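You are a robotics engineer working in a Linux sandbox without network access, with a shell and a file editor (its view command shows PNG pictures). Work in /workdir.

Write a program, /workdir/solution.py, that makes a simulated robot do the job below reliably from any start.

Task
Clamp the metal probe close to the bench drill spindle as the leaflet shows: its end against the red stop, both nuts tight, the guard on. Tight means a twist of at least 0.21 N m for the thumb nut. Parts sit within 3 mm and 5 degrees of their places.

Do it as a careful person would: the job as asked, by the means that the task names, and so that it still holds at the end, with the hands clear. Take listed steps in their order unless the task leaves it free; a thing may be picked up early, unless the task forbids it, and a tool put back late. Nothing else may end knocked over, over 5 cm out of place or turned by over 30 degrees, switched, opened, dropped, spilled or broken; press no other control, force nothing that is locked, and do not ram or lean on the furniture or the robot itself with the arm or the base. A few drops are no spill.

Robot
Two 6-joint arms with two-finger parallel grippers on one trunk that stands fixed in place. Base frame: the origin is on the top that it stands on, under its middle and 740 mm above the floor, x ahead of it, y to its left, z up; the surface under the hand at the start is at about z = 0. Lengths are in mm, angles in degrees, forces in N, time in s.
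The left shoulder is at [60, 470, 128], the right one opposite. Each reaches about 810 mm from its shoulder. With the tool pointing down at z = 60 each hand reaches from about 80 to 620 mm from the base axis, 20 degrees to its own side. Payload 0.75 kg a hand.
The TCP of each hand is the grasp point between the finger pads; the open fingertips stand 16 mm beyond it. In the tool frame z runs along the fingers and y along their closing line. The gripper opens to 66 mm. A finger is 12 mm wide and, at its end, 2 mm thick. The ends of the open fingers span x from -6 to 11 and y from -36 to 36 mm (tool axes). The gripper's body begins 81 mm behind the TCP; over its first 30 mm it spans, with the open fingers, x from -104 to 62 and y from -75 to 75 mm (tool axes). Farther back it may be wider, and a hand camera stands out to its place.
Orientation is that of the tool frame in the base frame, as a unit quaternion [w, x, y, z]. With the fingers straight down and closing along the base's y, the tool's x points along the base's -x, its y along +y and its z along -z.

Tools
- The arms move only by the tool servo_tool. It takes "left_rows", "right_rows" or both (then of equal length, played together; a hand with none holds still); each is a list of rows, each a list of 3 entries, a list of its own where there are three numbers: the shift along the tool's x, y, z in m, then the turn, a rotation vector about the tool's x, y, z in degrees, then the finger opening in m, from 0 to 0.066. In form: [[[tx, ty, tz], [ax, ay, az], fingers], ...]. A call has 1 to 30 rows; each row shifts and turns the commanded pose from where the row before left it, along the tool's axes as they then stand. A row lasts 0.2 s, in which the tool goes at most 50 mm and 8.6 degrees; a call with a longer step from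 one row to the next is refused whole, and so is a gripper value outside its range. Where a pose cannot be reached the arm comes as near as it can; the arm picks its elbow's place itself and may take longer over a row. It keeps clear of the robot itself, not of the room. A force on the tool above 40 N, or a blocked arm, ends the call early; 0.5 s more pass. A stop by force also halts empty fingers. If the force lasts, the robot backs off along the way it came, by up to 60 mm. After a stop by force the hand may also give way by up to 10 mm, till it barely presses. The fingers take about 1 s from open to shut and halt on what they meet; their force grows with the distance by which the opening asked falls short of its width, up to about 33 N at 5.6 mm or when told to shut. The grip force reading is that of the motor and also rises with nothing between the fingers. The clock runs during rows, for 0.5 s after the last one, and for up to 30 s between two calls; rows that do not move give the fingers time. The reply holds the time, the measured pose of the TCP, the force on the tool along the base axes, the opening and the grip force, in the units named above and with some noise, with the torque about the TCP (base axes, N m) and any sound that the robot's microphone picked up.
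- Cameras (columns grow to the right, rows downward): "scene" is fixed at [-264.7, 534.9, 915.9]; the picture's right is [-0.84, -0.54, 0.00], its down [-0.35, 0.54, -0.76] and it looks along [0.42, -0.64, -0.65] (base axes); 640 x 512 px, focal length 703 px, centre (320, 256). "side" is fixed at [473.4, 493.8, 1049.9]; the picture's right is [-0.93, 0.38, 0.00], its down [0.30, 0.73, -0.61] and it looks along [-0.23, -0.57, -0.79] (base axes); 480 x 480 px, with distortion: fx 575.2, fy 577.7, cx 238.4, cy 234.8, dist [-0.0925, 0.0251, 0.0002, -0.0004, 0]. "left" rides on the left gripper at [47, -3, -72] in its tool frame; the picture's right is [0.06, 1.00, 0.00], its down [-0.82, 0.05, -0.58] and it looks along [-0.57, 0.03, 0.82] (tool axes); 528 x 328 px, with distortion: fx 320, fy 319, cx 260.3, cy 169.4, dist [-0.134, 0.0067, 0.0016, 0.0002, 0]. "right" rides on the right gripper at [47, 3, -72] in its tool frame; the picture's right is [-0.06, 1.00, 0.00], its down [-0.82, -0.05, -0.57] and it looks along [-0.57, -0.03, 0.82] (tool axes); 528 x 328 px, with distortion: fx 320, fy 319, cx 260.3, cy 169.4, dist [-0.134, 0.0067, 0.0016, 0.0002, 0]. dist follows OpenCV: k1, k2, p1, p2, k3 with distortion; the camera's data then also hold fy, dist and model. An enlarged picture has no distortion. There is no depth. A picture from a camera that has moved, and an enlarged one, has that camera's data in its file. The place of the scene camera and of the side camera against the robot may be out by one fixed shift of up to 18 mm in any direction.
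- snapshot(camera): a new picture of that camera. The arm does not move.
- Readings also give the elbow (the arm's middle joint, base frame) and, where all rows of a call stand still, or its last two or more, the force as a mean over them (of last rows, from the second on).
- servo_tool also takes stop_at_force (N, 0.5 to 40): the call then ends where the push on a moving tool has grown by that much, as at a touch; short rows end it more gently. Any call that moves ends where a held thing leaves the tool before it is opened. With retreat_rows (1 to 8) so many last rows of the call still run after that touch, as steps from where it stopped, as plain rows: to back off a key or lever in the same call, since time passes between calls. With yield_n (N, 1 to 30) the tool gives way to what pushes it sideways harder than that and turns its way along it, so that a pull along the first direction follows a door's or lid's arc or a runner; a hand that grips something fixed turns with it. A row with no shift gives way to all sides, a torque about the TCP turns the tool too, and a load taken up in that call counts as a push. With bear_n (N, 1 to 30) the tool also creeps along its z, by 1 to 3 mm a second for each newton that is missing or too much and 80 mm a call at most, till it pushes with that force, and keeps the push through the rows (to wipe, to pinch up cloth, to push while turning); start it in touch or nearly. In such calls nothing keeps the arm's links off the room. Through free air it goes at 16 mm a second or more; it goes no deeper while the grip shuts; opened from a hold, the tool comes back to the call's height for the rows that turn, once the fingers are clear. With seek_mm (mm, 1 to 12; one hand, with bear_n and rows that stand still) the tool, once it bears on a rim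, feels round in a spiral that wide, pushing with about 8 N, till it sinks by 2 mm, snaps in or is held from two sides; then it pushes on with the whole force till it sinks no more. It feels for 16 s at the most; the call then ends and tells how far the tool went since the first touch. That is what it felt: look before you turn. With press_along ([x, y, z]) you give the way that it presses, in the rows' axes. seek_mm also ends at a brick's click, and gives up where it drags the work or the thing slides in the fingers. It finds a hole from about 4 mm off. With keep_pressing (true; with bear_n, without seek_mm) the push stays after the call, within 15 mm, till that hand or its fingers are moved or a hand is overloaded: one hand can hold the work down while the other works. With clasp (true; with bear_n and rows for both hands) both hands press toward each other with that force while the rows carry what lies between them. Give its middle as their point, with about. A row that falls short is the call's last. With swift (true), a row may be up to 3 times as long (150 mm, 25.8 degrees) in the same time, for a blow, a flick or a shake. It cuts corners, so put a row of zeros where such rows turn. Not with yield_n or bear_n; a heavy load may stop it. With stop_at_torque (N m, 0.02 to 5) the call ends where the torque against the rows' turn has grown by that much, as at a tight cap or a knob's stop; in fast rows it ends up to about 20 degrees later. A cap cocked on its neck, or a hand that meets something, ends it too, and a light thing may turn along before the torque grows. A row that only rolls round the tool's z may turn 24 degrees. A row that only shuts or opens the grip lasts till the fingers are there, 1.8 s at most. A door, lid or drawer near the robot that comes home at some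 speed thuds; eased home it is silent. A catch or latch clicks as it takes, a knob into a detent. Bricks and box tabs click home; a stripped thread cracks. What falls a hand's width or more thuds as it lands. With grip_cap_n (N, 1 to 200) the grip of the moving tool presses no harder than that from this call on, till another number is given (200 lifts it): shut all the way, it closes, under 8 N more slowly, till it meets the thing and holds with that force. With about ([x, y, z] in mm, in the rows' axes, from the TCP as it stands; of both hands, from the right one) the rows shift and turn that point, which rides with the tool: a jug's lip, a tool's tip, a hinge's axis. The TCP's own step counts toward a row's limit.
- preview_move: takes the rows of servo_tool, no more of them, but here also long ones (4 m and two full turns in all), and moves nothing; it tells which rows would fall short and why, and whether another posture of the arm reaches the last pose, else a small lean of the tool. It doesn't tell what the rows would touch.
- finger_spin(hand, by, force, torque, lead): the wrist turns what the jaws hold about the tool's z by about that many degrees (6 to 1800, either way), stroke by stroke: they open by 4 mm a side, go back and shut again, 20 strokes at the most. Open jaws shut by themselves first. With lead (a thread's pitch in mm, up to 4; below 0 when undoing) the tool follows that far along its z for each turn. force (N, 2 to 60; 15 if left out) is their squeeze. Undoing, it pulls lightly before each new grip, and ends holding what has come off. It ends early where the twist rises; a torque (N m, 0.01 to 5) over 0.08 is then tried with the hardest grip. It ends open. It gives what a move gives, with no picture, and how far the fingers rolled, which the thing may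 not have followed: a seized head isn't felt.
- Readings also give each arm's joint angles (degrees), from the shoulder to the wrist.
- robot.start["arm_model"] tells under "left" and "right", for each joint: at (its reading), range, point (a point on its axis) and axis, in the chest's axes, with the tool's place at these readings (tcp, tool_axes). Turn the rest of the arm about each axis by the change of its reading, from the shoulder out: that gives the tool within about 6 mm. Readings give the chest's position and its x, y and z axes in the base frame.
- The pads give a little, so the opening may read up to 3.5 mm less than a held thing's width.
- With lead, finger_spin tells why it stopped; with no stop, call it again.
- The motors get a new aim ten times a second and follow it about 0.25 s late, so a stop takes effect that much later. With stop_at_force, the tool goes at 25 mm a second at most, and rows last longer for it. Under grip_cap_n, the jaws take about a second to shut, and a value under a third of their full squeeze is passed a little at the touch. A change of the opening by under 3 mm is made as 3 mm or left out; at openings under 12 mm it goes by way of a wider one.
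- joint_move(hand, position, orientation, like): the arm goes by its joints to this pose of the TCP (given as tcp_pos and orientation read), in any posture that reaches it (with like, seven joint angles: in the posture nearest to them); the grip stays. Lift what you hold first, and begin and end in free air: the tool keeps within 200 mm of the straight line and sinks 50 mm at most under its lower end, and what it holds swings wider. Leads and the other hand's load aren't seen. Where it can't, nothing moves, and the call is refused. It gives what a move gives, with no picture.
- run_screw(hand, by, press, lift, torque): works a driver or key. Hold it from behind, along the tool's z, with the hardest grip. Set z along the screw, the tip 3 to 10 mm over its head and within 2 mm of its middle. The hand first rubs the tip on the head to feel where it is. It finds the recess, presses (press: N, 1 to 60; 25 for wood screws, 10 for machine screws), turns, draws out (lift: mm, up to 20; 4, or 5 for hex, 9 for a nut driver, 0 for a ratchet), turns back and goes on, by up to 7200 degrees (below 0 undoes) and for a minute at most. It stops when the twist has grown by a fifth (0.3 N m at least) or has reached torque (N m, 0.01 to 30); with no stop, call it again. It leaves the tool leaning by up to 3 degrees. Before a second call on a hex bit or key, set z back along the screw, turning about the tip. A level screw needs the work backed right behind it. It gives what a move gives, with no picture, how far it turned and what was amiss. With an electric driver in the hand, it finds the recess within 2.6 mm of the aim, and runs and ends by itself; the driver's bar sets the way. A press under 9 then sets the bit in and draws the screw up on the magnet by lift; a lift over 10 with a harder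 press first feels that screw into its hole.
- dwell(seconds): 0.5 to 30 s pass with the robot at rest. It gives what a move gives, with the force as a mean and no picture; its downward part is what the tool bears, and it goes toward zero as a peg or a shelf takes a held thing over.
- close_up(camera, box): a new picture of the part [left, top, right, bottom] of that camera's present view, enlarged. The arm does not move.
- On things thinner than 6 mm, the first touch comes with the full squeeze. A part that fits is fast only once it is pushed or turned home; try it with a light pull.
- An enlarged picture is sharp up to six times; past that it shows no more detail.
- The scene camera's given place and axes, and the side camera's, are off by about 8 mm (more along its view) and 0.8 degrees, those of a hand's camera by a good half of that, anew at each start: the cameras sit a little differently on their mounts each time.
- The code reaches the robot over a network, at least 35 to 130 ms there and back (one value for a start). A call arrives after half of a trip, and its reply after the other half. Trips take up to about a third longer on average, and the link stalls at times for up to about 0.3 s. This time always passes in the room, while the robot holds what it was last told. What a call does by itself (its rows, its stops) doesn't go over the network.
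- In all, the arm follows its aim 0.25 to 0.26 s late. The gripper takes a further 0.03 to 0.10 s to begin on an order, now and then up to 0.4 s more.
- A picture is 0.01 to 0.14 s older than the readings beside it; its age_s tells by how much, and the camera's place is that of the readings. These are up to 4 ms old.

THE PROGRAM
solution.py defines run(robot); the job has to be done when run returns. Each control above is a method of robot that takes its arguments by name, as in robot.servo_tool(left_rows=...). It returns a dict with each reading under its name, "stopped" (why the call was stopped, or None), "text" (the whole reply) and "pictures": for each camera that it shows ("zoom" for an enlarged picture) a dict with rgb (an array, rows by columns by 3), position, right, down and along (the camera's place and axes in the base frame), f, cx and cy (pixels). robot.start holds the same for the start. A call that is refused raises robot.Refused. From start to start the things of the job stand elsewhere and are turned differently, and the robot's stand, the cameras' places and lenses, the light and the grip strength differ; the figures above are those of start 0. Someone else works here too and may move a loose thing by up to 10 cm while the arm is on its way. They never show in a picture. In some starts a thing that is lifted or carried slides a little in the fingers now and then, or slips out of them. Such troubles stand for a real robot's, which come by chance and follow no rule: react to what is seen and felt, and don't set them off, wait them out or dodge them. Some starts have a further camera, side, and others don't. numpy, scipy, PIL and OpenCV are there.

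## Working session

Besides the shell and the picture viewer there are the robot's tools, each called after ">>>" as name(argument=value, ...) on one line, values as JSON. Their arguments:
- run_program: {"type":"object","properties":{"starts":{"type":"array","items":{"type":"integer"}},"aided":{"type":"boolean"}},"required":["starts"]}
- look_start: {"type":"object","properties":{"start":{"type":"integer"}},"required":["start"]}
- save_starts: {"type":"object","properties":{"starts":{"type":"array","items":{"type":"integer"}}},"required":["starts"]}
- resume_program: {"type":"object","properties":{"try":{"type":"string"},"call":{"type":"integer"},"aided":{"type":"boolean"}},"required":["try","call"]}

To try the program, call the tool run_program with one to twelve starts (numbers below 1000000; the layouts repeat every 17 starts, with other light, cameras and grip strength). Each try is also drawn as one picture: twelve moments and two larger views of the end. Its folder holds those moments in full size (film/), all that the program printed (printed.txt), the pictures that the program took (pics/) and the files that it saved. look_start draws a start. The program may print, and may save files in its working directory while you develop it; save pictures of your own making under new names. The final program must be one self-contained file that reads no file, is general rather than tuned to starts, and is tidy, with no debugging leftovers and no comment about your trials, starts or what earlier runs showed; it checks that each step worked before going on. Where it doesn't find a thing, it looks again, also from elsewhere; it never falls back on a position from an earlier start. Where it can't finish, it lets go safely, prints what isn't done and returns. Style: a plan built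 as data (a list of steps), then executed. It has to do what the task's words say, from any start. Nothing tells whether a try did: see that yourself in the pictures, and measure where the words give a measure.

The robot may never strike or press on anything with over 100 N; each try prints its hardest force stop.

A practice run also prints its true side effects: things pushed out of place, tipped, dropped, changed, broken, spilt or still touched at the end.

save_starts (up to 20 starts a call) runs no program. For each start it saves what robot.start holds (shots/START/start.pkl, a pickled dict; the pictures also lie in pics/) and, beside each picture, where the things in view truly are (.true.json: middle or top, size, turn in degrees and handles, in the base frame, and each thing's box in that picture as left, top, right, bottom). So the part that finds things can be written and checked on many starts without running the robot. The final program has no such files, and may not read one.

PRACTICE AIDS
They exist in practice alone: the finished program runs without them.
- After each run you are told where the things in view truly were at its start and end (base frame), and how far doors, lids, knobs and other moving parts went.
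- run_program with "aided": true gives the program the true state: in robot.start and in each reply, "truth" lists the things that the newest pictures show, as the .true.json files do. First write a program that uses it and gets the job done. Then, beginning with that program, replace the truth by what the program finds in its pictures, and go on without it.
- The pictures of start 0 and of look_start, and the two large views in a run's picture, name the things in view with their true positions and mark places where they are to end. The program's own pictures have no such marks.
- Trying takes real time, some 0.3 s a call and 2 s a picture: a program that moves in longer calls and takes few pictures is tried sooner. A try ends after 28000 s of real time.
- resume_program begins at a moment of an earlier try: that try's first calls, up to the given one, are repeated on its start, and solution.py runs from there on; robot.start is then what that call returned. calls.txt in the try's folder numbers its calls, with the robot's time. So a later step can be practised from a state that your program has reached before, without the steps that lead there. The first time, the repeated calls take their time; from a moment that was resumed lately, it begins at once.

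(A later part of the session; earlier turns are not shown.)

```bash
cd /workdir; cat src/90_job.py
```

```text
# --------------------------------------------------------------------------- turning nuts

TIGHT = 0.21  # N m


class Spinner:
    """Turns one thumb nut clockwise, stroke by stroke, with the hand leaning as the drill lets it."""

    def __init__(self, fitter, step):
        self.fitter, self.bench, self.arm, self.step = fitter, fitter.bench, fitter.arm, step
        self.nut = min((part for part in fitter.room.parts if part.kind is NUT),
                       key=lambda part: np.linalg.norm((part.pose - self.seat)[:2, 3]))
        self.height = (inv(self.seat) @ self.nut.pose)[2, 3]
        self.angle, self.grasp, self.first = self.longest_stroke()
        self.seated, self.friction = False, None

    @property
    def seat(self):
        return self.bench.plate @ self.step.goal

    def longest_stroke(self):
        """The longest free stroke round the nut: its angle, the grasp, and the angle at which it begins."""
        step, options = self.step, []
        for grasp in grasps(NUT):
            if grasp.pinch is NUT.pinches[0] and abs(grasp.lean - step.lean) <= 10:
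                space = self.fitter.chooser.space(grasp, self.nut)
                tools = [self.seat @ turn(z=-angle) @ grasp.tool for angle in range(0, 360, 5)]
                free = [space.ease([tool, raised(tool, step.rise + 4)]) > 3 for tool in tools]
                for first, tool in enumerate(tools):
                    count = [*np.roll(free, -first)[:34], False].index(False) - 1
                    if count > 3 and space.ease([back(tool, STANDOFF)]) > 0:
                        options.append((5 * count, grasp, 5 * first))
        if not options:
            raise Trouble('there is no room to turn the thumb nut')
        return max(options, key=lambda option: option[0] - abs(option[1].lean - step.lean))

    def at(self, angle, press=0.0):
        """The tool's pose so far into a stroke."""
        return raised(self.seat @ turn(z=-self.first - angle) @ self.grasp.tool, self.height - press)

    def approach(self):
        arm = self.arm
        log('  stroke', self.angle, self.grasp.lean, arm.chain.joints(self.at(0)))  #dev
        arm.opening = self.grasp.opening
        arm.travel(back(self.at(0), STANDOFF))
        self.bench.sight_plate(arm.look())
        arm.settle(back(self.at(0), 15), self.at(0)[:3, 2], inv(self.grasp.tool)[:3, 3])
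        arm.glide(self.at(0), pace=4)

    def look(self):
        """See how high the nut stands. It is seated when it is down, or nearly so and has not followed the strokes."""
        nut = self.nut
        fit = fit_shape(NUT.shape, self.fitter.views_of(nut), nut.pose, [1, 1, 3, 2, 2, 1], 2.0, self.bench.room.bodies(nut))
        log('  nut', untwist(inv(self.seat) @ fit.pose), round(fit.score, 2), truth(self.arm, 'thumb nut'))  #dev
        seen = (inv(self.seat) @ fit.pose)[2, 3] if fit.score > 0.45 else self.height
        self.seated = seen < (2.0 if self.seated or seen > self.height + 0.6 else 0.3)
        self.height = max(seen, -0.5)

    def swing_back(self, gripped=True):
        """Open the jaws and go back to where a stroke begins."""
        arm = self.arm
        missed = gripped and abs(arm.width - self.grasp.pinch.width) > 4
        reached = np.clip(self.angle / 2 + wrap(heading(self.at(0) @ inv(arm.pose)) - self.angle / 2), 0, self.angle)
        self.height -= PITCH * reached / 360 * gripped
        self.nut.pose = raised(self.seat, self.height)
        arm.grip(self.grasp.opening)
        arm.follow([self.at(angle) for angle in [*np.linspace(reached, 0, int(reached / 20) + 2)[1:], 0]], swift=True)
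        arm.learn_sag(0.3)
        if missed:
            raise Trouble('the jaws have missed the thumb nut')

    def run_down(self):
        """A quick stroke, which ends where the nut resists."""
        arm, high = self.arm, self.height > 1.2
        press, stroke = 3 if self.height > self.step.rise - 1.5 else 1, self.angle if high else min(self.angle, 90)
        poses = [self.at(angle, press) for angle in np.linspace(0, stroke, int(stroke / 8) + 2)[1:]]
        arm.opening = 0.0
        self.seated = bool(arm.follow([arm.bound_for, *poses], stop_at_torque=0.3 if high else 0.22))
        log('  turned', 0, arm.reply['clock'], round(self.height, 1), arm.width)  #dev
        self.swing_back()

    def feel(self, opening):
        """Make a slow stroke, and give the torques about the nut that are read on the way, evened out."""
        arm, torques = self.arm, []
        arm.opening = opening
        for angle in np.arange(0, min(self.angle, 44), 2.0):
            arm.follow([self.at(angle)] * 3)
            lever = (arm.pose - self.nut.pose)[:3, 3] / 1000
            torques.append(arm.reply[f'{arm.side}_wrist_torque'][2] + np.cross(lever, arm.reply[f'{arm.side}_ft_force'])[2])
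            log('  tighter', 0, 0, round(torques[-1], 2), arm.width) if not opening else None  #dev
        log('  FELT', np.array(torques))  #dev
        self.swing_back(gripped=not opening)
        return ndimage.uniform_filter1d(torques[1:], 4)

    def draw_up(self):
        """A slow stroke; give the nut's highest torque. The joints' friction is what the stroke reads with open jaws."""
        if self.friction is None:
            self.friction = self.feel(self.grasp.opening)
        torque = (self.feel(0.0) - self.friction).max()
        self.seated = torque > 0.08
        return torque


# --------------------------------------------------------------------------- handling parts


class Fitter:
    """Takes parts up and puts them where they belong."""

    TRIES = 10
    PATIENCE = 900.0  # s after which a step is not tried again
    AT_STOP = 1.8  # the gap between the probe's end and the stop that the camera cannot tell from none

    def __init__(self, bench):
        self.bench, self.arm, self.room = bench, bench.arm, bench.room
        self.chooser = Chooser(bench)
        self.grasp, self.origin = None, None
        self.probe_gap, self.doubts = 0.0, []

    @property
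    def hold(self):
        """The grasp as it has turned out."""
        return self.grasp._replace(tool=inv(self.arm.in_hand))

    # ----- measuring

    def views_of(self, part):
        view = self.arm.look()
        return [view, self.arm.zoom(view, carry(part.pose, part.kind.shape.points))]

    def measure(self, part):
        """Fit a part that lies loose; tell how far it is from where it was thought to be, and if it is flipped."""
        views, blockers = self.views_of(part), self.room.bodies(part, self.room.fixed.get('rest'))
        if part.kind is PROBE:
            fit, flipped = fit_probe(views, [part.pose], [4, 4, 0.1, 0.1, 0.1, 4], blockers), False
        else:
            others = [shift(*5 * way) @ part.pose for way in ring(6)]
            others += [spun(part.pose, part.kind.middle, angle) for angle in (-16, -8, 8, 16)]
            for guesses, quarters in (([part.pose], False), ([part.pose, *others], True)):
                fit, flipped = fit_any_way_up(part.kind, views, guesses, [4, 4, 0.7, 1, 1, 8], blockers, quarters)
                if fit.score > (0.66 if part.kind is STRAP else 0.56) and not flipped:
                    break
        moved_by = np.linalg.norm(carry(fit.pose, part.kind.middle) - part.middle)
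        log('  measure', untwist(fit.pose), round(fit.score, 2), round(moved_by, 1), 'FLIPPED' * flipped)  #dev
        if fit.score < 0.42:
            return np.inf, False
        part.pose, part.merit = laid_flat(part.kind, fit.pose), Bench.SURE
        if not flipped:
            part.pose = raised(part.pose, carry(fit.pose, part.kind.middle)[2] - part.middle[2])
        return moved_by, flipped

    def range_probe(self, probe):
        """One view does not tell how high a thin rod lies: take two, side by side."""
        arm, here, views = self.arm, self.arm.bound_for, []
        for side in (-1, 1):
            poses = [raised(here, 25) @ shift(y=aside * side) for aside in (30, 20, 10, 0)]
            arm.travel(next((pose for pose in poses if arm.space().ease([pose]) > 0), here))
            views.append(arm.look())
        arm.travel(here)
        rays = carry(probe.pose, [-PROBE_HALF * EZ, PROBE_HALF * EZ]) - probe.seen_from
        blockers = self.room.bodies(probe, self.room.fixed.get('rest'))
        for levels in ([(z, z) for z in range(2, 52, 6)], itertools.permutations(range(2, 52, 8), 2)):
            ends = [probe.seen_from + rays * ((np.array(pair) - probe.seen_from[2]) / rays[:, 2])[:, None] for pair in levels]
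            guesses = [probe.pose, *(probe_pose((a + b) / 2, b - a) for a, b in ends)]
            fit = fit_probe(views, guesses, [5, 5, 5, 4, 4, 4], blockers)
            log('  ranged', fit.pose[:3, 3], round(90 - tilt(fit.pose), 1), round(fit.score, 2))  #dev
            if fit.score > 0.45:
                break
        else:
            return np.inf
        level, along = fit.pose[2, 3], fit.pose[:3, 2]
        for usual in (PROBE_RADIUS, PROBE_RADIUS + PROBE.level, PLATE_HEIGHT + PROBE_HEIGHT):
            if abs(level - usual) < 3 and abs(along[2]) < 0.035:
                level, along = usual, along * [1, 1, 0]
        probe.pose = probe_pose((*fit.pose[:2, 3], level), along)
        probe.pose = probe.pose @ shift(z=probe_slide(views, probe.pose) or 0.0)
        probe.seen_from = views[-1].eye
        if level == PROBE_RADIUS + PROBE.level:
            self.room.fixed['rest'] = Solid.of(PROBE_REST, probe.pose, 5)
        return 0.0

    def measure_held(self):
        """Fit the part in the fingers; tell how far it has slid."""
        arm, part = self.arm, self.arm.held
        part.pose = arm.pose @ arm.in_hand
        views = self.views_of(part)
        tool = views[0].pose @ inv(arm.calibration.mount)
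        for view in views:
            view.blockers = moved(finger_planes(round(arm.width + 2)), tool)
            view.pose = views[0].pose
        guess = tool @ arm.in_hand
        fit = self.fit_held_probe(views, guess) if part.kind is PROBE else self.fit_held(views, guess, tool)
        change = untwist(inv(guess) @ fit.pose)
        log('  held', change, round(fit.score, 2), 'width', arm.width)  #dev
        self.bench.sight_plate(views[0])
        if fit.score < 0.3:
            return np.inf
        arm.in_hand, part.pose = inv(tool) @ fit.pose, fit.pose
        return np.linalg.norm(change[:3]) + 0.3 * np.linalg.norm(change[3:])

    def fit_held(self, views, guess, tool):
        """Where a part does not show as it should, try it slid in the fingers, and then swung round in them."""
        shape, doubt = self.arm.held.kind.shape, in_axes([2, 1, 2, 1.5, 3, 1.5], self.arm.in_hand)
        pivot, best = carry(inv(guess) @ tool, TIP - 2 * EZ), Fit(guess)
        for slides in ([(0, 0, 0)], itertools.product((-4, 0, 4), (-3, 0, 4, 8), (-12, 0, 12)),
                       itertools.product((0,), (0, 4), [*range(-84, -20, 12), *range(24, 90, 12)])):
            poses = [shift(*aside * tool[:3, 0] - down * EZ) @ turned(guess, pivot, pitch * tool[:3, 1])
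                     for aside, down, pitch in slides]
            fit = max((fit_shape(shape, views, pose, doubt, 2.0) for pose in poses), key=lambda f: f.score * f.support)
            if len(poses) > 1:
                fit = fit_shape(shape, views, fit.pose, doubt, 2.0)
            if fit.score > best.score + 0.06:
                best = fit
            if best.score > 0.56:
                break
        return best

    def fit_held_probe(self, views, guess):
        """An end that shows much nearer than it should tells that the probe has sunk in the fingers."""
        fit = best_fit(PROBE.shape, views, [guess], [1, 0.05, 0.05, 0.05, 0.05, 1.5], 2.0)
        slide = probe_slide(views, fit.pose) or 0.0
        log('  slide', round(slide, 1))  #dev
        ends = carry(fit.pose, [PROBE_HALF * EZ, -PROBE_HALF * EZ])
        sight = ends[np.argmax(ends @ views[0].pose[:3, 2])] - views[0].eye
        sunk = slide * (sight @ fit.pose[:3, 2]) * sight[2] / (sight[:2] @ sight[:2])
        fit.pose = fit.pose @ shift(z=slide) if abs(slide) < 2 else raised(fit.pose, -np.clip(sunk, 0, 10))
        return fit

    def sits(self, step, part):
        """Whether the camera shows a part in its place."""
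        goal = nearest(part.kind.alike(self.bench.plate @ step.goal), part.pose)
        if part.kind is PROBE:
            return self.probe_sits(part, goal)
        views, blockers = self.views_of(part), self.room.bodies(part)
        fit, _ = fit_any_way_up(part.kind, views, [goal, part.pose], [2, 2, 2, 2, 2, 3], blockers)
        off = untwist(inv(goal) @ fit.pose)
        log('  result', off, round(fit.score, 2))  #dev
        if fit.score > 0.42:
            part.pose = fit.pose
        return fit.score > 0.42 and np.all(np.abs(off[:3]) < (3.4, 3.4, 2.8)) and np.abs(off[3:]).max() < 5

    def probe_sits(self, probe, goal):
        """Whether the probe lies along the grooves, with its end near the stop; note how near."""
        stop = next(part for part in self.room.parts if part.kind is STOP and part.mounted)
        views, blockers = self.views_of(stop), self.room.bodies(probe, stop)
        at_stop = fit_shape(STOP.shape, views, stop.pose, [2, 2, 0.05, 0.05, 0.05, 0.05], 2.0,
                            blockers + moved(probe.bodies, goal))
        goal = shift(*(at_stop.pose - stop.pose)[:3, 3]) @ goal
        fit = best_fit(PROBE.shape, views[:1], [goal], [3, 0.05, 0.05, 0.05, 0.05, 2], 2.0, blockers)
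        off, slide = untwist(inv(goal) @ fit.pose), probe_slide(views, fit.pose)
        log('  result', off, round(fit.score, 2), 'end', slide, 'stop', (at_stop.pose - stop.pose)[:3, 3], round(at_stop.score, 2))  #dev
        probe.seen_from, self.probe_gap = views[0].eye, np.inf if slide is None else abs(slide)
        return fit.score > 0.4 and abs(off[0]) < 2 and np.abs(off[3:]).max() < 1.5 and self.probe_gap < 5

    # ----- taking up and putting down

    def pick(self, part, grasp, tool):
        """Look at a part from close by, take it, and lift it."""
        arm, name = self.arm, part.kind.name
        self.chooser.shunned.append(tool)
        arm.opening = FULL_OPENING
        arm.travel(back(tool, STANDOFF))
        moved_by, flipped = (self.range_probe(part), False) if part.kind is PROBE else self.measure(part)
        if flipped:
            self.bench.make_sure(part)
            raise Trouble(f'the {name} lies the other way round')
        if moved_by > 12:
            self.bench.find_again(part)
            raise Trouble(f'the {name} is not where it was')
        tool = nearest(grasp.sides(part.kind, part.pose) or [tool], tool)
        if self.chooser.space(grasp, part, part.pose).ease([tool, back(tool, 32)]) < Space.LEAST:
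            raise Trouble(f'the {name} lies otherwise than it seemed to')
        try:
            tool = self.close_on(part, grasp, tool)
        except Trouble:
            arm.grip(grasp.opening)
            arm.glide(back(tool, STANDOFF))
            raise
        self.chooser.shunned.pop()
< truncated lines 280-301 >
...ist(inv(tool) @ arm.pose))  #dev
        if not max(grasp.pinch.width - 3.5, 0.4) < arm.width < grasp.pinch.width + 1.5:
            raise Trouble(f'the fingers missed the {part.kind.name}')
        part.pose = nearest(part.kind.alike(part.pose), square @ inv(grasp.tool))
        self.grasp, self.origin = grasp.square, part.pose
        in_hand = inv(arm.pose) @ tool @ inv(square) @ part.pose
        arm.held, arm.held_width = part, arm.width
        arm.in_hand = shift(y=-carry(in_hand, grasp.pinch.point)[1]) @ in_hand  # midway between the fingers
        return tool

    def release(self):
        """Let go, and draw the hand back."""
        arm = self.arm
        arm.held.pose, arm.held = arm.pose @ arm.in_hand, None
        arm.grip(self.grasp.opening)
        arm.glide(back(arm.bound_for, STANDOFF), pace=10)

    def set_down(self, pose):
        """Put the held part on the bench at this pose; where it hangs askew, lower it till the bench bears it."""
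        arm, part = self.arm, self.arm.held
        tool = self.chooser.best_side(part, pose, self.grasp)[1]
        if tool is None:
            raise Trouble(f'the {part.kind.name} cannot be put down there')
        pose, hanging = tool @ inv(self.grasp.tool), min(np.ptp(part.points, axis=0).max() / 2, 35)
        arm.travel(raised(tool, HOVER + hanging))
        shows = self.measure_held() < np.inf
        flat = pose @ inv(arm.in_hand)
        if shows and self.chooser.space(self.grasp).ease([raised(flat, 1.5), raised(flat, HOVER)]) > -2:
            arm.glide(raised(flat, HOVER + hanging / 2), raised(flat, 6))
            arm.glide(raised(flat, -1), pace=4)
        else:
            hanging = max(part.kind.lowest(pose) - part.kind.lowest(tool @ arm.in_hand), 0) if shows else hanging
            for rise in np.linspace(hanging + 3, -1, int(hanging / 3) + 2):
                arm.glide(raised(tool, rise), pace=5)
                log('  touch', round(rise, 1), round((arm.pose - tool)[2, 3] - rise, 1))  #dev
                if (arm.pose - tool)[2, 3] - rise > 5:
                    break
        self.release()
        part.pose, part.seen_from = pose, carry(arm.pose, arm.calibration.mount[:3, 3])

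    def put_back(self):
        """Put the held part where it lay, or else on some free spot."""
        part, chooser = self.arm.held, self.chooser
        spots = self.bench.spots(part)
        poses = itertools.chain([self.origin] * bool(part.kind is PROBE or part.kind.lowest(self.origin) < 2),
                                *(chooser.stations(part, part.kind.rests[number], spots) for number in tippings(part.kind)))
        self.set_down(next((pose for pose in poses if chooser.best_side(part, pose, self.grasp)[0] >= 0), self.origin))

    def fetch(self, step):
        """Take up a part for a step, in a grasp with which it can be put in its place."""
        bench, chooser = self.bench, self.chooser
        bench.search(bench.plate[:3, 3], lambda: [step.kind] * (not bench.loose(step.kind)))
        parts = [part for part in bench.loose(step.kind) if bench.on_plate(part.middle)] or bench.loose(step.kind)
        if not parts:
            raise Trouble(f'no {step.kind.name} is to be seen')
        endings = chooser.endings(step, parts[0])
        for _ in range(5):
            (_, grasp, tool), part = max(((chooser.direct(endings, part, part.pose), part) for part in parts),
                                         key=lambda option: option[0][0])
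            if grasp is not None:
                log('direct', part.middle, grasp.lean, grasp.cost)  #dev
                return self.pick(part, grasp, tool)
            detour = chooser.detour(endings, parts)
            if detour is None:
                break
            part, grasp, tool, put, pose = detour
            log('detour', part.middle, grasp[2:], put.lean, untwist(pose))  #dev
            self.pick(part, grasp, tool)
            self.grasp, parts = put, [part]
            self.set_down(pose)
        for part in parts:
            bench.find_again(part)
        raise Trouble(f'there is no way to hold the {step.kind.name}')

    # ----- fitting

    def height(self, step):
        """How far the held part stands above its place."""
        return (self.arm.pose @ self.arm.in_hand)[2, 3] - (self.bench.plate @ step.goal)[2, 3]

    def line_up(self, step):
        """Bring a part to rest just over its pin; give the tool's pose with the part in its place."""
        arm, bench, loosely = self.arm, self.bench, step._replace(goal=raised(step.goal, 1.5))
        if arm.held is None:
            self.fetch(step)
        ease, tool = self.chooser.place_side(loosely, arm.held, self.hold)
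        if ease > Space.LEAST:
            place = raised(inv(bench.plate) @ tool @ arm.in_hand, -1.5)
            arm.travel(raised(tool, step.rise + HOVER))
            for attempt in range(5):
                slid = self.measure_held()
                tool = bench.plate @ place @ inv(arm.in_hand)
                if slid == np.inf or self.chooser.space(self.grasp).ease([raised(tool, 1.5)]) < Space.LEAST:
                    break
                if attempt == 4 or attempt and slid < 0.9:
                    return tool
                if slid > 3:
                    arm.glide(raised(tool, step.rise + 14))
                arm.settle(raised(tool, step.rise + 4), -EZ, arm.in_hand[:3, 3])
        self.put_back()
        raise Trouble(f'the {step.kind.name} has slid too far in the fingers')

    def lower(self, step, tool, height, past):
        """Push the part down to a height, feeling round for the hole if it halts above; tell if it got past."""
        arm = self.arm
        arm.glide(raised(tool, height), pace=4)
        log('  down', height, round(self.height(step), 1), untwist(inv(tool) @ arm.pose), arm.reply['right_ft_force'])  #dev
        for radius in (1.2, 2.2, 3.2):
            if self.height(step) < past:
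                return True
            arm.follow([shift(*radius * way) @ raised(tool, height) for way in [*ring(10), 0 * EX]])
            log('  wiggled', radius, round(self.height(step), 1), untwist(inv(tool) @ arm.pose), arm.reply['right_ft_force'])  #dev
        return self.height(step) < past

    def slide_on(self, step):
        """Put a part on its pins."""
        arm = self.arm
        tool = self.line_up(step)
        for height, past in [*((entry - 11, entry - 5.5) for entry in step.entries if entry > 11), (-4, 2.5)]:
            if not self.lower(step, tool, height, past):
                arm.glide(raised(tool, step.rise + HOVER))
                raise Trouble(f'the {step.kind.name} does not go onto its pin')
        arm.glide(tool)
        self.leave(step)

    def lay_in(self, step):
        """Lower the probe into the grooves, between the stop and the spindle, and push it to the stop."""
        arm, along = self.arm, self.bench.plate[:3, 1]
        tool = self.line_up(step._replace(goal=shift(y=2.0) @ step.goal))
        arm.glide(raised(tool, -2), pace=3)
        log('  down', untwist(inv(tool) @ arm.pose), arm.reply['right_ft_force'])  #dev
        if self.height(step) > 4:
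            arm.glide(raised(tool, step.rise + HOVER))
            self.put_back()
            raise Trouble('the probe does not go down into the grooves')
        arm.glide(shift(*-7 * along) @ raised(tool, -1), pace=1.5)
        log('  slid', untwist(inv(tool) @ arm.pose), arm.reply['right_ft_force'])  #dev
        self.leave(step)
        if self.probe_gap > self.AT_STOP:
            self.push_home(step)

    def push_home(self, step):
        """Before the probe is clamped, see that it still touches the stop; slide it there if it does not."""
        arm, probe = self.arm, next(part for part in self.room.parts if part.kind is PROBE and part.mounted)
        endings = self.chooser.endings(step, probe)
        for pushes_left in reversed(range(4 if endings else 0)):
            grasp = endings[0][2]
            tool = self.chooser.place_side(step, probe, grasp)[1]
            arm.opening = FULL_OPENING
            arm.travel(back(tool, STANDOFF))
            if self.confirm(step, probe) and self.probe_gap < self.AT_STOP or not pushes_left:
                return
            arm.travel(back(tool, STANDOFF))
            arm.opening = grasp.opening
            arm.settle(back(tool, 22), tool[:3, 2])
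            arm.glide(tool, pace=4)
            arm.grip(0)
            arm.glide(shift(*-6 * self.bench.plate[:3, 1]) @ tool, pace=1.5)
            arm.grip(grasp.opening)
            arm.glide(back(arm.bound_for, STANDOFF), pace=10)

    def leave(self, step):
        """Let the part go and see that it is in its place."""
        part = self.arm.held
        self.release()
        if not self.confirm(step, part):
            raise Trouble(f'the {part.kind.name} does not sit in its place')

    def confirm(self, step, part):
        """Look, if need be from elsewhere, whether a part is in its place."""
        self.arm.grip(FULL_OPENING)
        bearing, goal = heading(self.arm.pose @ inv(DOWN)), self.bench.plate @ step.goal
        for aside in (0, 30, -30):
            if aside:
                self.bench.look_at(carry(goal, part.kind.middle), 170, bearing + aside, (15, 30, 0))
            if self.sits(step, part):
                part.pose, part.mounted = goal, True
                return True
        return False

    def tighten(self, step):
        """Run a nut down onto its seat, and turn it on till two strokes have shown it tight."""
        spinner, torques = Spinner(self, step), []
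        spinner.approach()
        try:
            for count in range(int(14 * 360 / spinner.angle)):
                if spinner.seated or count % 4 == 0:
                    spinner.look()
                if not spinner.seated:
                    spinner.run_down()
                    continue
                torques.append(spinner.draw_up())
                log('  TWISTS', np.array(torques)); spinner.look()  #dev
                firm = [torque for torque in torques if torque > TIGHT / 2]
                if sum(torque > TIGHT + (0.04 if len(firm) < 5 else 0) for torque in firm) > 1:
                    return
                if len(firm) == 8:
                    self.doubts.append(f'{step.title}: the jaws slip at {max(firm):.2f} N m')
                    return
            raise Trouble('the thumb nut does not come tight')
        finally:
            self.arm.grip(spinner.grasp.opening)
            self.arm.glide(back(self.arm.bound_for, STANDOFF), pace=10)

    # ----- going on after trouble

    def recover(self, step):
        """Look for a part that has left the fingers; tell if it has fallen into its place."""
        arm, part = self.arm, self.arm.held
        if not arm.slipped:
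            return False
        part.pose, arm.held = arm.pose @ arm.in_hand, None
        goal = self.bench.plate @ step.goal
        if np.linalg.norm((part.pose - goal)[:2, 3]) < 8:
            arm.grip(self.grasp.opening)
            arm.glide(back(arm.bound_for, STANDOFF), pace=10)
            if self.confirm(step, part):
                return True
        arm.grip(FULL_OPENING)
        self.bench.find_again(part)
        return False

    def do(self, step):
        """Carry a step out, and try again where it goes wrong."""
        began = self.arm.reply['clock']
        for tries_left in reversed(range(self.TRIES)):
            try:
                return self.recover(step) or step.action(self, step)
            except Exception as trouble:  # whatever spoils one try, the next starts from new pictures
                if not isinstance(trouble, Trouble): import traceback; print(traceback.format_exc())  #dev
                print(f'{step.title}: {trouble}')
                if not tries_left or self.arm.reply['clock'] - began > self.PATIENCE:
                    raise

    def stand_back(self):
        """Put down what the hand holds, and take it clear of the work."""
        arm = self.arm
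        try:
            if arm.held is not None and not arm.slipped:
                self.put_back()
        finally:
            arm.held = None
            arm.grip(FULL_OPENING)
            arm.travel(arm.home)


# --------------------------------------------------------------------------- the job


class Step(NamedTuple):
    title: str
    action: Callable
    kind: Kind
    goal: np.ndarray  # the part's pose on the plate
    entries: tuple  # the heights over its place at which the part meets its pins
    lean: float = 35.0  # the lean of the hand that shows the part best

    @property
    def rise(self):
        return self.entries[0]


def on_studs(title, action, kind, level, pins, lean=35.0):
    return [Step(f'{title} {which}', action, kind, shift(STUD_X, y, level), tuple(top - level for top in pins), lean)
            for which, y in zip(('by the drill', 'by the end stop'), STUD_YS)]


PROBE_PLACE = shift(PROBE_X, STOP_Y + STOP_RADIUS + PROBE_HALF, PROBE_HEIGHT) @ ON_SIDE

PLAN = [
    *on_studs('Fit the cradle', Fitter.slide_on, CRADLE, 0.0, (STUD_HEIGHT, GUIDE_HEIGHT)),
    Step('Fit the end stop', Fitter.slide_on, STOP, shift(PROBE_X, STOP_Y), (STOP_PIN_HEIGHT,), lean=0.0),
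    Step('Lay the probe in', Fitter.lay_in, PROBE, PROBE_PLACE, (16,), lean=10.0),
    *on_studs('Fit the strap', Fitter.slide_on, STRAP, 25.5, (STUD_HEIGHT, GUIDE_HEIGHT), lean=20.0),
    *on_studs('Fit the collar', Fitter.slide_on, COLLAR, 35.5, (STUD_HEIGHT,), lean=15.0),
    *on_studs('Put on the thumb nut', Fitter.slide_on, NUT, THREAD_HEIGHT, (STUD_HEIGHT,)),
    Step('See that the probe is at the stop', Fitter.push_home, PROBE, PROBE_PLACE, (16,), lean=10.0),
    *on_studs('Tighten the thumb nut', Fitter.tighten, NUT, 44.5, (THREAD_HEIGHT,)),
    Step('Fit the guard', Fitter.slide_on, GUARD, shift(GUARD_X, GUARD_Y), (GUARD_PIN_HEIGHT,), lean=45.0),
]


def run(robot):
    bench = Bench(robot)
    fitter = Fitter(bench)
    left = list(PLAN)
    first = load_state(bench)  #dev
    left = left[first or 0:]  #dev
    if first is not None: bench.survey = lambda: None  #dev
    try:
        bench.survey()
        while left:
            save_state(bench, len(PLAN) - len(left))  #dev
            if len(PLAN) - len(left) >= DEV['until']: return  #dev
            log('=====', left[0].title)  #dev
            fitter.do(left[0])
            left.pop(0)
    except Exception as trouble:
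        if not isinstance(trouble, Trouble): import traceback; print(traceback.format_exc())  #dev
        print(f'Giving up: {trouble}')
    save_state(bench, 99)  #dev
    try:
        fitter.stand_back()
    except Exception as trouble:
        print(f'The hand cannot stand back: {trouble}')
    undone = [*fitter.doubts, *(step.title for step in left)]
    if fitter.probe_gap > Fitter.AT_STOP:
        undone.append('The pictures do not show that the probe touches the stop')
    print('Not done: ' + '; '.join(undone) if undone else 'The probe is clamped and the guard is on.')
```

```bash
cd /workdir; sed -n 276,304p src/90_job.py; cat src/85_choose.py
```

```text
            arm.grip(grasp.opening)
            arm.glide(back(tool, STANDOFF))
            raise
        self.chooser.shunned.pop()
        arm.glide(raised(tool, self.bench.lift(part)), pace=6)
        if self.measure_held() == np.inf:
            self.put_back()
            raise Trouble(f'the {name} does not show in the fingers as it should')

    def close_on(self, part, grasp, tool):
        """Bring the fingers round a part and shut them; give the pose of the tool there."""
        arm, before = self.arm, part.pose
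        arm.opening = grasp.opening
        arm.settle(back(tool, 22), tool[:3, 2], tolerance=min(1.5, (grasp.opening - grasp.pinch.width) / 6))
        moved_by, flipped = self.measure(part)
        if moved_by > 3 or flipped:
            raise Trouble(f'the {part.kind.name} has moved')
        tool = part.pose @ inv(before) @ tool
        square = nearest(grasp.square.sides(part.kind, part.pose) or [tool], tool) if grasp.swivel or grasp.roll else tool
        arm.glide(tool, pace=4)
        above = carry(arm.pose, TIP)[2] - carry(tool, TIP)[2]
        if above > 0.6:
            arm.glide(raised(tool, -min(above, 2.0)))
        log('  at grasp', untwist(inv(tool) @ arm.pose), carry(arm.pose, TIP), round(above, 1))  #dev
        arm.grip(0)
        log('  gripped', arm.width, arm.reply['right_finger_force'], untwist(inv(tool) @ arm.pose))  #dev
        if not max(grasp.pinch.width - 3.5, 0.4) < arm.width < grasp.pinch.width + 1.5:
            raise Trouble(f'the fingers missed the {part.kind.name}')
        part.pose = nearest(part.kind.alike(part.pose), square @ inv(grasp.tool))
# --------------------------------------------------------------------------- choosing grasps

STANDOFF = 55.0  # from where the hand looks at a part before it takes it
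HOVER = 25.0  # how high over its pin a part arrives


class Grasp(NamedTuple):
    """A way to hold a part: the tool's pose in the part's frame, and how far askew the hand comes."""
    tool: np.ndarray
    pinch: Pinch
    lean: float
    cost: float
    swivel: float = 0.0
    roll: float = 0.0

    @property
    def opening(self):
        return FULL_OPENING if self.swivel or self.roll else min(self.pinch.width + 14, FULL_OPENING)

    @property
    def square(self):
        return self._replace(swivel=0.0, roll=0.0)

    def neighbours(self, kind):
        """This grasp and those that lean a little otherwise: a part let go so near to a rest falls into it."""
        near = [other for other in grasps(kind) if other.pinch is self.pinch
                and other.tool[:3, 1] @ self.tool[:3, 1] > 0 and abs(wrap(other.lean - self.lean)) <= 10]
        return sorted(near, key=lambda other: abs(wrap(other.lean - self.lean)))

    def sides(self, kind, pose):
        """The poses of the tool, pointing down more than sideways, with the part at this pose."""
        tools = [alike @ self.tool for alike in kind.alike(pose)]
        return [spun(turned(tool, TIP, self.roll * np.cross(EZ, tool[:3, 1])), TIP, self.swivel)
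                for tool in tools if tool[2, 2] < -0.62 and abs(tool[2, 1]) < 0.5]


@functools.lru_cache(None)
def grasps(kind):
    """All ways to hold a kind; the lean is toward the side without the camera, from upright."""
    out = []
    for rank, pinch in enumerate(kind.pinches):
        up = kind.rests[0][2, :3]
        up = up if abs(up @ pinch.closing) < 0.5 else np.roll(up, 1)
        for side, lean in itertools.product((1,) if kind.round else (1, -1), range(-180, 180, 5)):
            upright = frame(np.c_[np.cross(side * pinch.closing, up), side * pinch.closing, up], pinch.point)
            tool = upright @ turn(y=lean) @ DOWN @ shift(*pinch.depth_at(lean) * EZ - TIP)
            out.append(Grasp(tool, pinch, lean, 6.0 * rank))
    return out


@functools.lru_cache(None)
def tippings(kind):
    """For each rest, how often a part must be tipped over till it is upright, and the grasps that bring it nearer."""
    def usable(grasp, rest):
        return any(carry(tool, BODY_CORNERS)[:, 2].min() > 6 and carry(tool, FINGER)[:, 2].min() > 0.5
                   and abs(tool[2, 1]) < 0.15 for tool in grasp.sides(kind, rest))

    out, nearer = {0: (0, [])}, [kind.rests[0]]
    for count in (1, 2, 3):
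        for number, rest in enumerate(kind.rests):
            ways = [grasp for grasp in grasps(kind) if number not in out and usable(grasp, rest)
                    and any(usable(other, goal) for other in grasp.neighbours(kind) for goal in nearer)]
            if ways:
                out[number] = count, ways
        nearer = [kind.rests[number] for number in out]
    return out


class Chooser:
    """Works out how the hand can take a part and put it down, with room to spare."""

    def __init__(self, bench):
        self.bench, self.arm, self.room = bench, bench.arm, bench.room
        self.shunned = []  # poses of the tool at which taking a part has failed

    def space(self, grasp, part=None, pose=None):
        """The room round a grasp. Where a part at this pose seems to sink into the bench, the bench is that low."""
        floor = 0.0 if pose is None else min(part.kind.lowest(pose), 0.0)
        return Space(self.arm.chain, self.room.points(self.arm.held, part), floor, grasp.opening)

    def near_foot(self, tool):
        foot = self.room.fixed['foot']
        return gap(BODY_PLANES + finger_planes(34), tool, carry(foot.pose, foot.points)) < 22

    def best_side(self, part, pose, grasp, rises=(40,)):
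        """The ease and the tool's pose on the best side of a part at this pose."""
        best = (-np.inf, None)
        tools = sorted(grasp.sides(part.kind, pose), key=lambda tool: 200 * abs(tool[2, 1]) - self.arm.chain.slack(tool))
        space = self.space(grasp, part, pose) if tools else None
        for tool in tools:
            ease = space.ease([tool, back(tool, 20), back(tool, STANDOFF), *(raised(tool, rise) for rise in rises)])
            failures = sum(np.abs(untwist(inv(tool) @ other)).max() < 12 for other in self.shunned)
            ease = max(ease - 6 * failures - 10 * abs(tool[2, 1]), min(ease, 0))
            if ease > max(best[0], -1) and self.near_foot(tool) and not self.arm.may_reach(tool):
                continue
            best = max(best, (ease, tool), key=lambda option: option[0])
            if ease >= Space.AMPLE - 0.5:
                break
        return best

    def place_side(self, step, part, grasp):
        rise = step.rise + HOVER
        return self.best_side(part, self.bench.plate @ step.goal, grasp, (rise / 2, rise))

    def endings(self, step, part):
        """The grasps with which a step can be carried out, each with its ease and its cost, the best first."""
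        options = [(self.place_side(step, part, grasp)[0], grasp.cost + abs(grasp.lean - step.lean) / 10, grasp)
                   for grasp in grasps(step.kind)]
        return sorted((option for option in options if option[0] >= 0), key=lambda option: option[1] - option[0])

    def direct(self, endings, part, pose):
        """The merit of the best of these grasps for a part at this pose, the grasp, and the tool's pose."""
        best = (-np.inf, None, None)
        for place_ease, cost, grasp in endings:
            if place_ease - cost > best[0]:
                ease, tool = self.best_side(part, pose, grasp)
                if ease >= 0 and min(ease, place_ease) - cost > best[0]:
                    best = (min(ease, place_ease) - cost, grasp, tool)
        return best

    def holds(self, part):
        """Ways to take a part up as it lies, each with its merit and the tool's pose; askew only where need be."""
        out = []
        for rolls, swivels in (((0,), (0,)), ((0,), (-1, -0.5, 0.5, 1)), ((-1, -0.7, 0.7, 1), (-1, -0.5, 0, 0.5, 1))):
            for grasp in grasps(part.kind) if max([hold[0] for hold in out], default=0) < 3 else []:
                askew = {(a * grasp.pinch.swivel, b * grasp.pinch.roll) for a in swivels for b in rolls
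                         if (grasp.pinch.swivel or not a) and (grasp.pinch.roll or not b)}
                for swivel, roll in askew:
                    hold = grasp._replace(swivel=swivel, roll=roll)
                    ease, tool = self.best_side(part, part.pose, hold)
                    if ease >= 0:
                        awkward = (abs(swivel) + abs(roll)) / 6 + angle_between(-tool[:3, 2], EZ) / 15
                        out.append((ease - grasp.cost - awkward, hold, tool))
        return out

    def stations(self, part, rest, spots):
        """Poses in which a part would lie in this rest at these spots of the bench."""
        kind = part.kind
        yaws = (0,) if kind.round and abs(rest[2, 2]) > 0.9 else sorted(range(-180, 180, 30), key=abs)
        poses = (shift(*spot) @ turn(z=yaw) @ rest @ shift(*-kind.middle) for spot in spots for yaw in yaws)
        return (raised(pose, -kind.lowest(pose)) for pose in poses)

    def detour(self, endings, parts):
        """A part, the grasp and the tool's pose to take it, and the grasp and its pose to lay it down more handily."""
        kind = parts[0].kind
        holds = [(*hold, part) for part in parts for hold in self.holds(part)]
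        spots = {part: self.bench.spots(part) for part in parts}

        def leads_on(part, pose, number, least):
            if number == 0:
                return self.direct(endings[:12], part, pose)[0] > least
            return any(self.best_side(part, pose, grasp)[0] >= max(least, 0) for grasp in tippings(kind)[number][1])

        @functools.lru_cache(None)
        def good_stations(part, number, least):
            poses = self.stations(part, kind.rests[number], spots[part])
            return list(itertools.islice((pose for pose in poses if leads_on(part, pose, number, least)), 30))

        for number, least in itertools.product(tippings(kind), (4, -4, -np.inf)):
            options = [(merit - abs(wrap(put.lean - grasp.lean)) / 2, part, grasp, tool, put)
                       for merit, grasp, tool, part in holds for put in grasp.neighbours(kind)
                       if any(abs(side[2, 1]) < 0.15 for side in put.sides(kind, kind.rests[number]))]
            for _, part, grasp, tool, put in sorted(options, key=lambda option: -option[0]):
                for pose in good_stations(part, number, least):
                    if self.best_side(part, pose, put)[0] >= max(least, 0):
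                        return part, grasp, tool, put, pose
        return None
```

```bash
cd /workdir; cat src/70_arm.py src/60_room.py
```

```text
# --------------------------------------------------------------------------- the arm


def camera_pose(picture):
    return frame(np.transpose([picture['right'], picture['down'], picture['along']]), picture['position'])


class Arm:
    """One arm and its camera. All poses that go in and out are true ones, as far as it is calibrated."""

    FRICTION = np.array([0.14, 0.36, 0.38, 0.17, 0.16, 0.13])  # by how much each moving joint trails its aim
    GAZE = unit((-0.43, 0.0, 0.9))  # the way from the camera to the middle of its free view

    def __init__(self, robot, side, room):
        self.robot, self.side, self.room = robot, side, room
        self.reply = robot.start
        self.chain = Chain(robot.start['arm_model'][side], np.array(robot.start['chest position']))
        self.calibration = Calibration(self.chain, inv(self.read()) @ camera_pose(robot.start['pictures'][side]))
        self.aim = self.home = self.read()
        self.opening = self.width
        self.goal = self.chain.joints(self.aim)
        self.sag, self.drag, self.adrift = np.zeros(6), np.zeros(6), False
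        self.held, self.in_hand, self.held_width = None, None, 0.0
        self.picture_readings, self.picture_shift = None, np.zeros(3)
        self.gains = white_balance(robot.start['pictures'][side]['rgb'])

    # ----- readings

    def read(self):
        w, *vector = self.reply[f'{self.side}_orientation']
        return frame(Rotation.from_quat([*vector, w]).as_matrix(), self.reply[f'{self.side}_tcp_pos'])

    @property
    def readings(self):
        return self.chain.joints(self.read())

    @property
    def pose(self):
        return self.calibration.true(self.readings)

    @property
    def bound_for(self):
        return self.calibration.true(self.goal)

    @property
    def width(self):
        return self.reply[f'{self.side}_gripper_width']

    @property
    def slipped(self):
        return self.held is not None and self.width < max(self.held_width - 3.5, min(self.held_width - 0.8, 0.2))

    def space(self, opening=None, without=()):
        load = None if self.held is None else carry(self.in_hand, self.held.kind.shape.points)
        return Space(self.chain, self.room.points(self.held, *without), self.room.floor,
                     self.width if opening is None else opening, load)

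    # ----- moving

    def aims(self, goals):
        """What to command so that the joints come to read these angles, one after the other."""
        out = []
        for q in goals:
            self.drag = np.clip(self.drag + (q - self.goal) / 0.1, -1, 1)
            self.goal = q
            out.append(self.chain.links(q + self.sag + self.drag * self.FRICTION)[-1])
        return out

    def rows(self, aims, longest):
        """The rows that take the command through these poses, each so many times the usual row at most."""
        rows, last = [], self.aim
        for aim in aims:
            step = untwist(inv(last) @ aim)
            count = int(max(np.linalg.norm(step[:3]) / 48, np.linalg.norm(step[3:]) / 8.4) / longest) + 1
            for pose in [between(last, aim, (k + 1) / count) for k in range(count)]:
                step, last = untwist(inv(last) @ pose).round(6), pose
                rows.append([(step[:3] / 1000).tolist(), step[3:].tolist(), self.opening / 1000])
        return rows

    def play(self, aims, **options):
        """Command these poses row by row; tell why the arm stopped early, if it did."""
        rows, self.aim = self.rows(aims, 3 if options.get('swift') else 1), aims[-1]
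        for first in range(0, len(rows), 30):
            self.reply = self.robot.servo_tool(**{f'{self.side}_rows': rows[first:first + 30]}, **options)
            if self.reply['stopped']:
                log('STOP', self.reply['stopped'], self.width, self.reply['right_ft_force'])  #dev
                self.aim, self.goal, self.adrift = self.read(), self.readings, True
                if 'left the tool' in self.reply['stopped']:
                    self.held_width = np.inf
                break
        if self.slipped:
            raise Trouble(f'the {self.held.kind.name} slipped out of the fingers')
        return self.reply['stopped']

    def may_reach(self, pose):
        """Whether the robot, which keeps clear of itself, would let the tool come to a pose near its foot."""
        nearer = shift(*3 * unit((self.chain.shoulder - pose[:3, 3]) * [1, 1, 0])) @ pose
        above, end = (self.calibration.readings(raised(nearer, rise)) for rise in (120, 0))
        way = [*np.linspace(self.goal, above, 7)[1:], end]
        rows = self.rows([self.chain.links(q + self.sag)[-1] for q in way], np.inf)
        return f'{len(rows)} (row' not in self.robot.preview_move(**{f'{self.side}_rows': rows})['text']

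    def follow(self, poses, **options):
        return self.play(self.aims([self.calibration.readings(pose) for pose in poses]), **options)

    def line(self, start, end, pace):
        """Poses along a straight line, pace mm apart at most."""
        step = untwist(inv(start) @ end)
        count = int(max(np.linalg.norm(step[:3]), 3 * np.linalg.norm(step[3:])) / pace) + 1
        return [between(start, end, (k + 1) / count) for k in range(count)]

    def glide(self, *ends, pace=8.0, **options):
        """Go on from the last goal along straight lines."""
        poses = [pose for a, b in zip([self.bound_for, *ends], ends) for pose in self.line(a, b, pace)]
        return self.follow(poses + poses[-1:], **options)

    def learn_sag(self, share):
        """In free air, take a share of what the joints fall short by as their sag.

        A stop moves the command unseen; then the joints tell where the command stands instead.
        """
        if self.adrift:
            self.goal, self.adrift = self.readings, False
            self.aim = self.aims([self.goal])[0]
        self.sag = np.clip(self.sag + np.clip(share * (self.goal - self.readings), -1, 1), -3, 3)

    def travel(self, target):
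        """Go to a pose through free air; a load is carried as low as can be."""
        self.learn_sag(0)
        space = self.space(max(self.width, self.opening))
        margins = [(22, 20), (15, 45), (15, 100)] * (self.held is not None) + [(22, 400), (15, 400), (10, 400)]
        ways = (space.route(self.chain.joints(self.pose), self.chain.joints(target), clearance, headroom)
                for clearance, headroom in margins if space.gaps(target).min() > 0)
        way = next(filter(None, ways), None)
        if way is None:
            raise Trouble('there is no free way for the arm')
        poses = []
        for a, b in zip(way, way[1:]):
            count = int(max(np.linalg.norm((b - a) * REACHES) / 30, np.abs(b - a).max() / 7)) + 2
            shares = np.linspace(0, 1, count + 1)[1:]
            shares = (shares + np.sin(shares * np.pi / 2) ** 2) / 2
            poses += [self.chain.links(a + share * (b - a))[-1] for share in [*shares, 1.0]]
        if self.follow(poses):
            raise Trouble('the arm met something on its way')
        far_off = np.linalg.norm((self.pose - target)[:3, 3]) > 6
        log('  far off', (self.pose - target)[:3, 3], self.sag) if far_off else None  #dev
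        self.learn_sag(0.8 if far_off else 0.5)
        if far_off and self.follow([target] * 2):
            raise Trouble('the arm met something on its way')

    def settle(self, target, way, point=TIP, tolerance=0.8):
        """Come to rest at a pose along a way, and come again till a point of the tool is on it."""
        before = shift(*-10 * unit(way)) @ target
        goal = self.calibration.readings(target)
        back = self.calibration.readings(before) - goal
        back = np.where(np.abs(back) < 0.7, np.copysign(0.7, back), back)
        stopped = self.follow([*self.line(self.bound_for, before, 8), *self.line(before, target, 3.4), target])
        for attempt in range(5):
            miss = carry(self.pose, point) - carry(target, point)
            along = miss @ unit(way)
            across = np.linalg.norm(miss - along * unit(way))
            log('  settle', attempt, miss, round(np.linalg.norm(untwist(inv(target) @ self.pose)[3:]), 2), self.sag)  #dev
            if stopped or np.linalg.norm(miss) > 15:
                self.sag = np.zeros(6)
                raise Trouble('the arm does not get where it should')
            if attempt == 4 or (across < tolerance * (1 + 0.15 * attempt) and abs(along) < 1.6):
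                return
            self.learn_sag(0.7)
            stopped = self.play(self.aims([goal + share * back for share in (1, 1, 0.6, 0.3, 0, 0)]))

    def grip(self, opening, **options):
        self.opening = float(np.clip(opening, 0, FULL_OPENING))
        self.play([self.aim], **options)

    # ----- looking

    def view(self, picture):
        camera = camera_pose(picture)
        camera[:3, 3] += self.picture_shift
        self.picture_readings = self.chain.joints(camera @ inv(self.calibration.given_mount))
        tool = self.calibration.true(self.picture_readings)
        blockers = moved(finger_planes(round(self.width)), tool)
        rgb = np.minimum(np.asarray(picture['rgb']) * self.gains, 255 * self.gains.min())
        view = View({**picture, 'rgb': rgb}, tool @ self.calibration.mount, blockers)
        dump(view, tool, self)  #dev
        return view

    def look(self):
        picture = self.robot.snapshot(camera=self.side)['pictures'][self.side]
        self.picture_shift = (self.read() @ self.calibration.given_mount)[:3, 3] - picture['position']
        return self.view(picture)

    def zoom(self, view, points, margin=12):
        """An enlarged picture of where these points lie in a view."""
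        pixels = view.project(points)
        low, high = pixels.min(axis=0) - margin, pixels.max(axis=0) + margin
        half = view.size / 2 * np.clip(((high - low) / view.size).max(), 0.2, 1.0)
        middle = np.clip((low + high) / 2, half, view.size - half)
        box = [int(round(v)) for v in (*(middle - half), *(middle + half))]
        return self.view(self.robot.close_up(camera=self.side, box=box)['pictures']['zoom'])

    def viewpoint(self, point, distance, bearing=None, leans=(0, 15, 30)):
        """A free pose from which the camera sees a point, from this bearing if it can; or None."""
        space, bodies, here = self.space(), self.room.bodies(self.held), self.chain.joints(self.pose)
        options = []
        for yaw, lean, further in itertools.product(range(0, 360, 20), leans, (0, 50, 100)):
            pose = turn(z=yaw) @ turn(y=lean) @ DOWN
            pose = shift(*point - carry(pose, self.calibration.mount[:3, 3] + (distance + further) * self.GAZE)) @ pose
            if self.chain.slack(pose) > 6:
                off = np.linalg.norm((self.chain.joints(pose) - here) * REACHES) / 5 if bearing is None else abs(
                    wrap(yaw - bearing))
                options.append((off + further + 2 * leans.index(lean), pose))
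        for _, pose in sorted(options, key=lambda option: option[0]):
            eye = carry(pose, self.calibration.mount[:3, 3])
            if min(space.gaps(pose)[1:]) > 28 and not hidden((point + 45 * EZ)[None], eye, bodies, 5.0)[0]:
                return pose
        return None


# --------------------------------------------------------------------------- keeping clear


def gap(bodies, pose, points):
    """How far the points keep from the bodies at this pose, at the least."""
    local = np.c_[carry(inv(pose), points), np.ones(len(points))].T
    return min((planes @ local).max(axis=0).min(initial=np.inf) for planes in bodies)


BODY_PLANES = [hull(points) for points in HAND_BODY]
BODY_CORNERS = np.vstack(HAND_BODY)
FOREARM_PLANES = {joint: [hull(points) for points in bodies] for joint, bodies in FOREARM.items()}


@functools.lru_cache(None)
def finger_planes(opening):
    return [hull(points) for points in finger_points(opening)]


class Solid:
    """Something that is in the way of the hand and of its camera."""

    def __init__(self, points, bodies, pose):
        self.points, self.bodies, self.pose = points, bodies, pose

    @classmethod
    def of(cls, bodies, pose=np.eye(4), step=10.0):
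        return cls(np.vstack([cloud(points, step) for points in bodies]), [hull(points) for points in bodies], pose)


class Part(Solid):
    def __init__(self, kind, pose, merit=0.0, seen_from=None):
        super().__init__(kind.cloud, kind.shape.bodies, pose)
        self.kind, self.merit, self.seen_from, self.mounted = kind, merit, seen_from, False

    @property
    def middle(self):
        return carry(self.pose, self.kind.middle)


class Room:
    """The fixed things by name and the parts, as far as they are known. No hand goes below the floor."""

    def __init__(self):
        self.fixed, self.parts = {}, []
        self.floor = TALLEST

    def solids(self, without):
        return [solid for solid in [*self.fixed.values(), *self.parts] if solid not in without]

    def points(self, *without):
        return np.vstack([carry(solid.pose, solid.points) for solid in self.solids(without)])

    def bodies(self, *without):
        return [body for solid in self.solids(without) for body in moved(solid.bodies, solid.pose)]


class Space:
    """The room that an arm has, with its fingers so far open and a load of points in them."""

    LEAST, AMPLE = -4.0, 12.0
    ARM_DOUBT = 3.0  # the forearm's place is known less well than the hand's

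    def __init__(self, chain, points, floor, opening, load=None):
        self.chain, self.points, self.floor = chain, points, floor
        ends = [*finger_points(round(opening)), *([] if load is None else [load])]
        self.end_planes = [hull(points) for points in ends]
        self.end_corners = np.vstack(ends)

    def gaps(self, pose):
        """The slack of the joints, and the room round the arm's body and round its fingers and load."""
        slack = self.chain.slack(pose)
        if slack < 0:
            return np.array([slack, 0.0, 0.0])
        links = self.chain.links(self.chain.joints(pose))
        beside = self.points[np.abs(carry(inv(links[2]), self.points)[:, 1:]).max(axis=1) < 80]
        forearm = min(gap(planes, links[joint], beside) for joint, planes in FOREARM_PLANES.items()) - self.ARM_DOUBT
        near = self.points[np.linalg.norm(self.points - carry(pose, (0, 0, -80)), axis=1) < 200]
        body = min(gap(BODY_PLANES, pose, near), forearm, carry(pose, BODY_CORNERS)[:, 2].min() - self.floor)
        ends = min(gap(self.end_planes, pose, near), carry(pose, self.end_corners)[:, 2].min() - self.floor)
        return np.array([slack, body, ends])

    def ease(self, poses):
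        """How easily the arm works at all these poses: hardly below 0, not at all below LEAST, well at AMPLE."""
        worst = self.AMPLE
        for pose in poses:
            slack, body, ends = self.gaps(pose)
            worst = min(worst, 1.5 * (slack - 3), body - 6, 12 * (ends - 0.5))
            if worst < self.LEAST:
                break
        return worst

    def route(self, start, goal, clearance, headroom):
        """Joint angles from start to goal between which straight moves of the joints are free, or None.

        None of them puts the tool higher than the headroom over the higher end.
        """
        def room(q):
            return self.gaps(self.chain.links(q)[-1])

        wanted = np.array([3.0, clearance, clearance])
        at_ends = [np.minimum(room(q) - 1.5, wanted) for q in (start, goal)]

        def free(q):
            needs = [least + REACHES.dot(np.abs(q - end)) / 12 for least, end in zip(at_ends, (start, goal))]
            return np.all(room(q) >= np.min([wanted, *needs], axis=0))

        def passable(a, b):
            shares = np.linspace(0, 1, int(REACHES @ np.abs(b - a) / 15) + 3)[1:-1]
            return all(free(a + share * (b - a)) for share in sorted(shares, key=lambda s: abs(s - 0.5)))

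        random = np.random.default_rng(0)
        nodes, known = [start, goal], {}
        ends = [self.chain.links(q)[-1] for q in nodes]
        level = max(end[2, 3] for end in ends)

        def levelled(poses, lowest):
            poses = (raised(pose, np.clip(pose[2, 3], lowest, level + headroom) - pose[2, 3]) for pose in poses)
            return (q for q in map(self.chain.joints, poses) if q is not None)

        ways_out = [raised(back(end, retreat), rise)
                    for end in ends for rise, retreat in itertools.product((0, 50, 120), (0, 40, 100)) if rise + retreat]
        for spread in (0, 8, 15, 25, 35, 45):
            tried = start + random.random((6 * spread, 1)) * (goal - start) + random.normal(0, spread, (6 * spread, 6))
            tried = levelled((self.chain.links(q)[-1] for q in tried), level)
            nodes += itertools.islice((q for q in tried if np.all(room(q) >= wanted)), 25)
            nodes += [q for q in levelled(ways_out, 0) if spread == 8 and free(q)]
            costs = np.linalg.norm((np.array(nodes)[:, None] - nodes) * REACHES, axis=2) + 20
            while True:
                for (i, j), ok in known.items():
                    costs[i, j] = costs[j, i] = costs[i, j] * ok
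                before = dijkstra(costs, indices=1, return_predecessors=True)[1]
                if before[0] < 0:
                    break
                way = [0]
                while way[-1] != 1:
                    way.append(before[way[-1]])
                for leg in zip(way, way[1:]):
                    if leg not in known:
                        known[leg] = passable(nodes[leg[0]], nodes[leg[1]])
                    if not known[leg]:
                        break
                else:
                    return [nodes[k] for k in way]
        return None


REACHES = np.array([7.0, 7.0, 6.0, 2.5, 3.5, 1.8])  # about how many mm the hand goes for a degree of each joint
```

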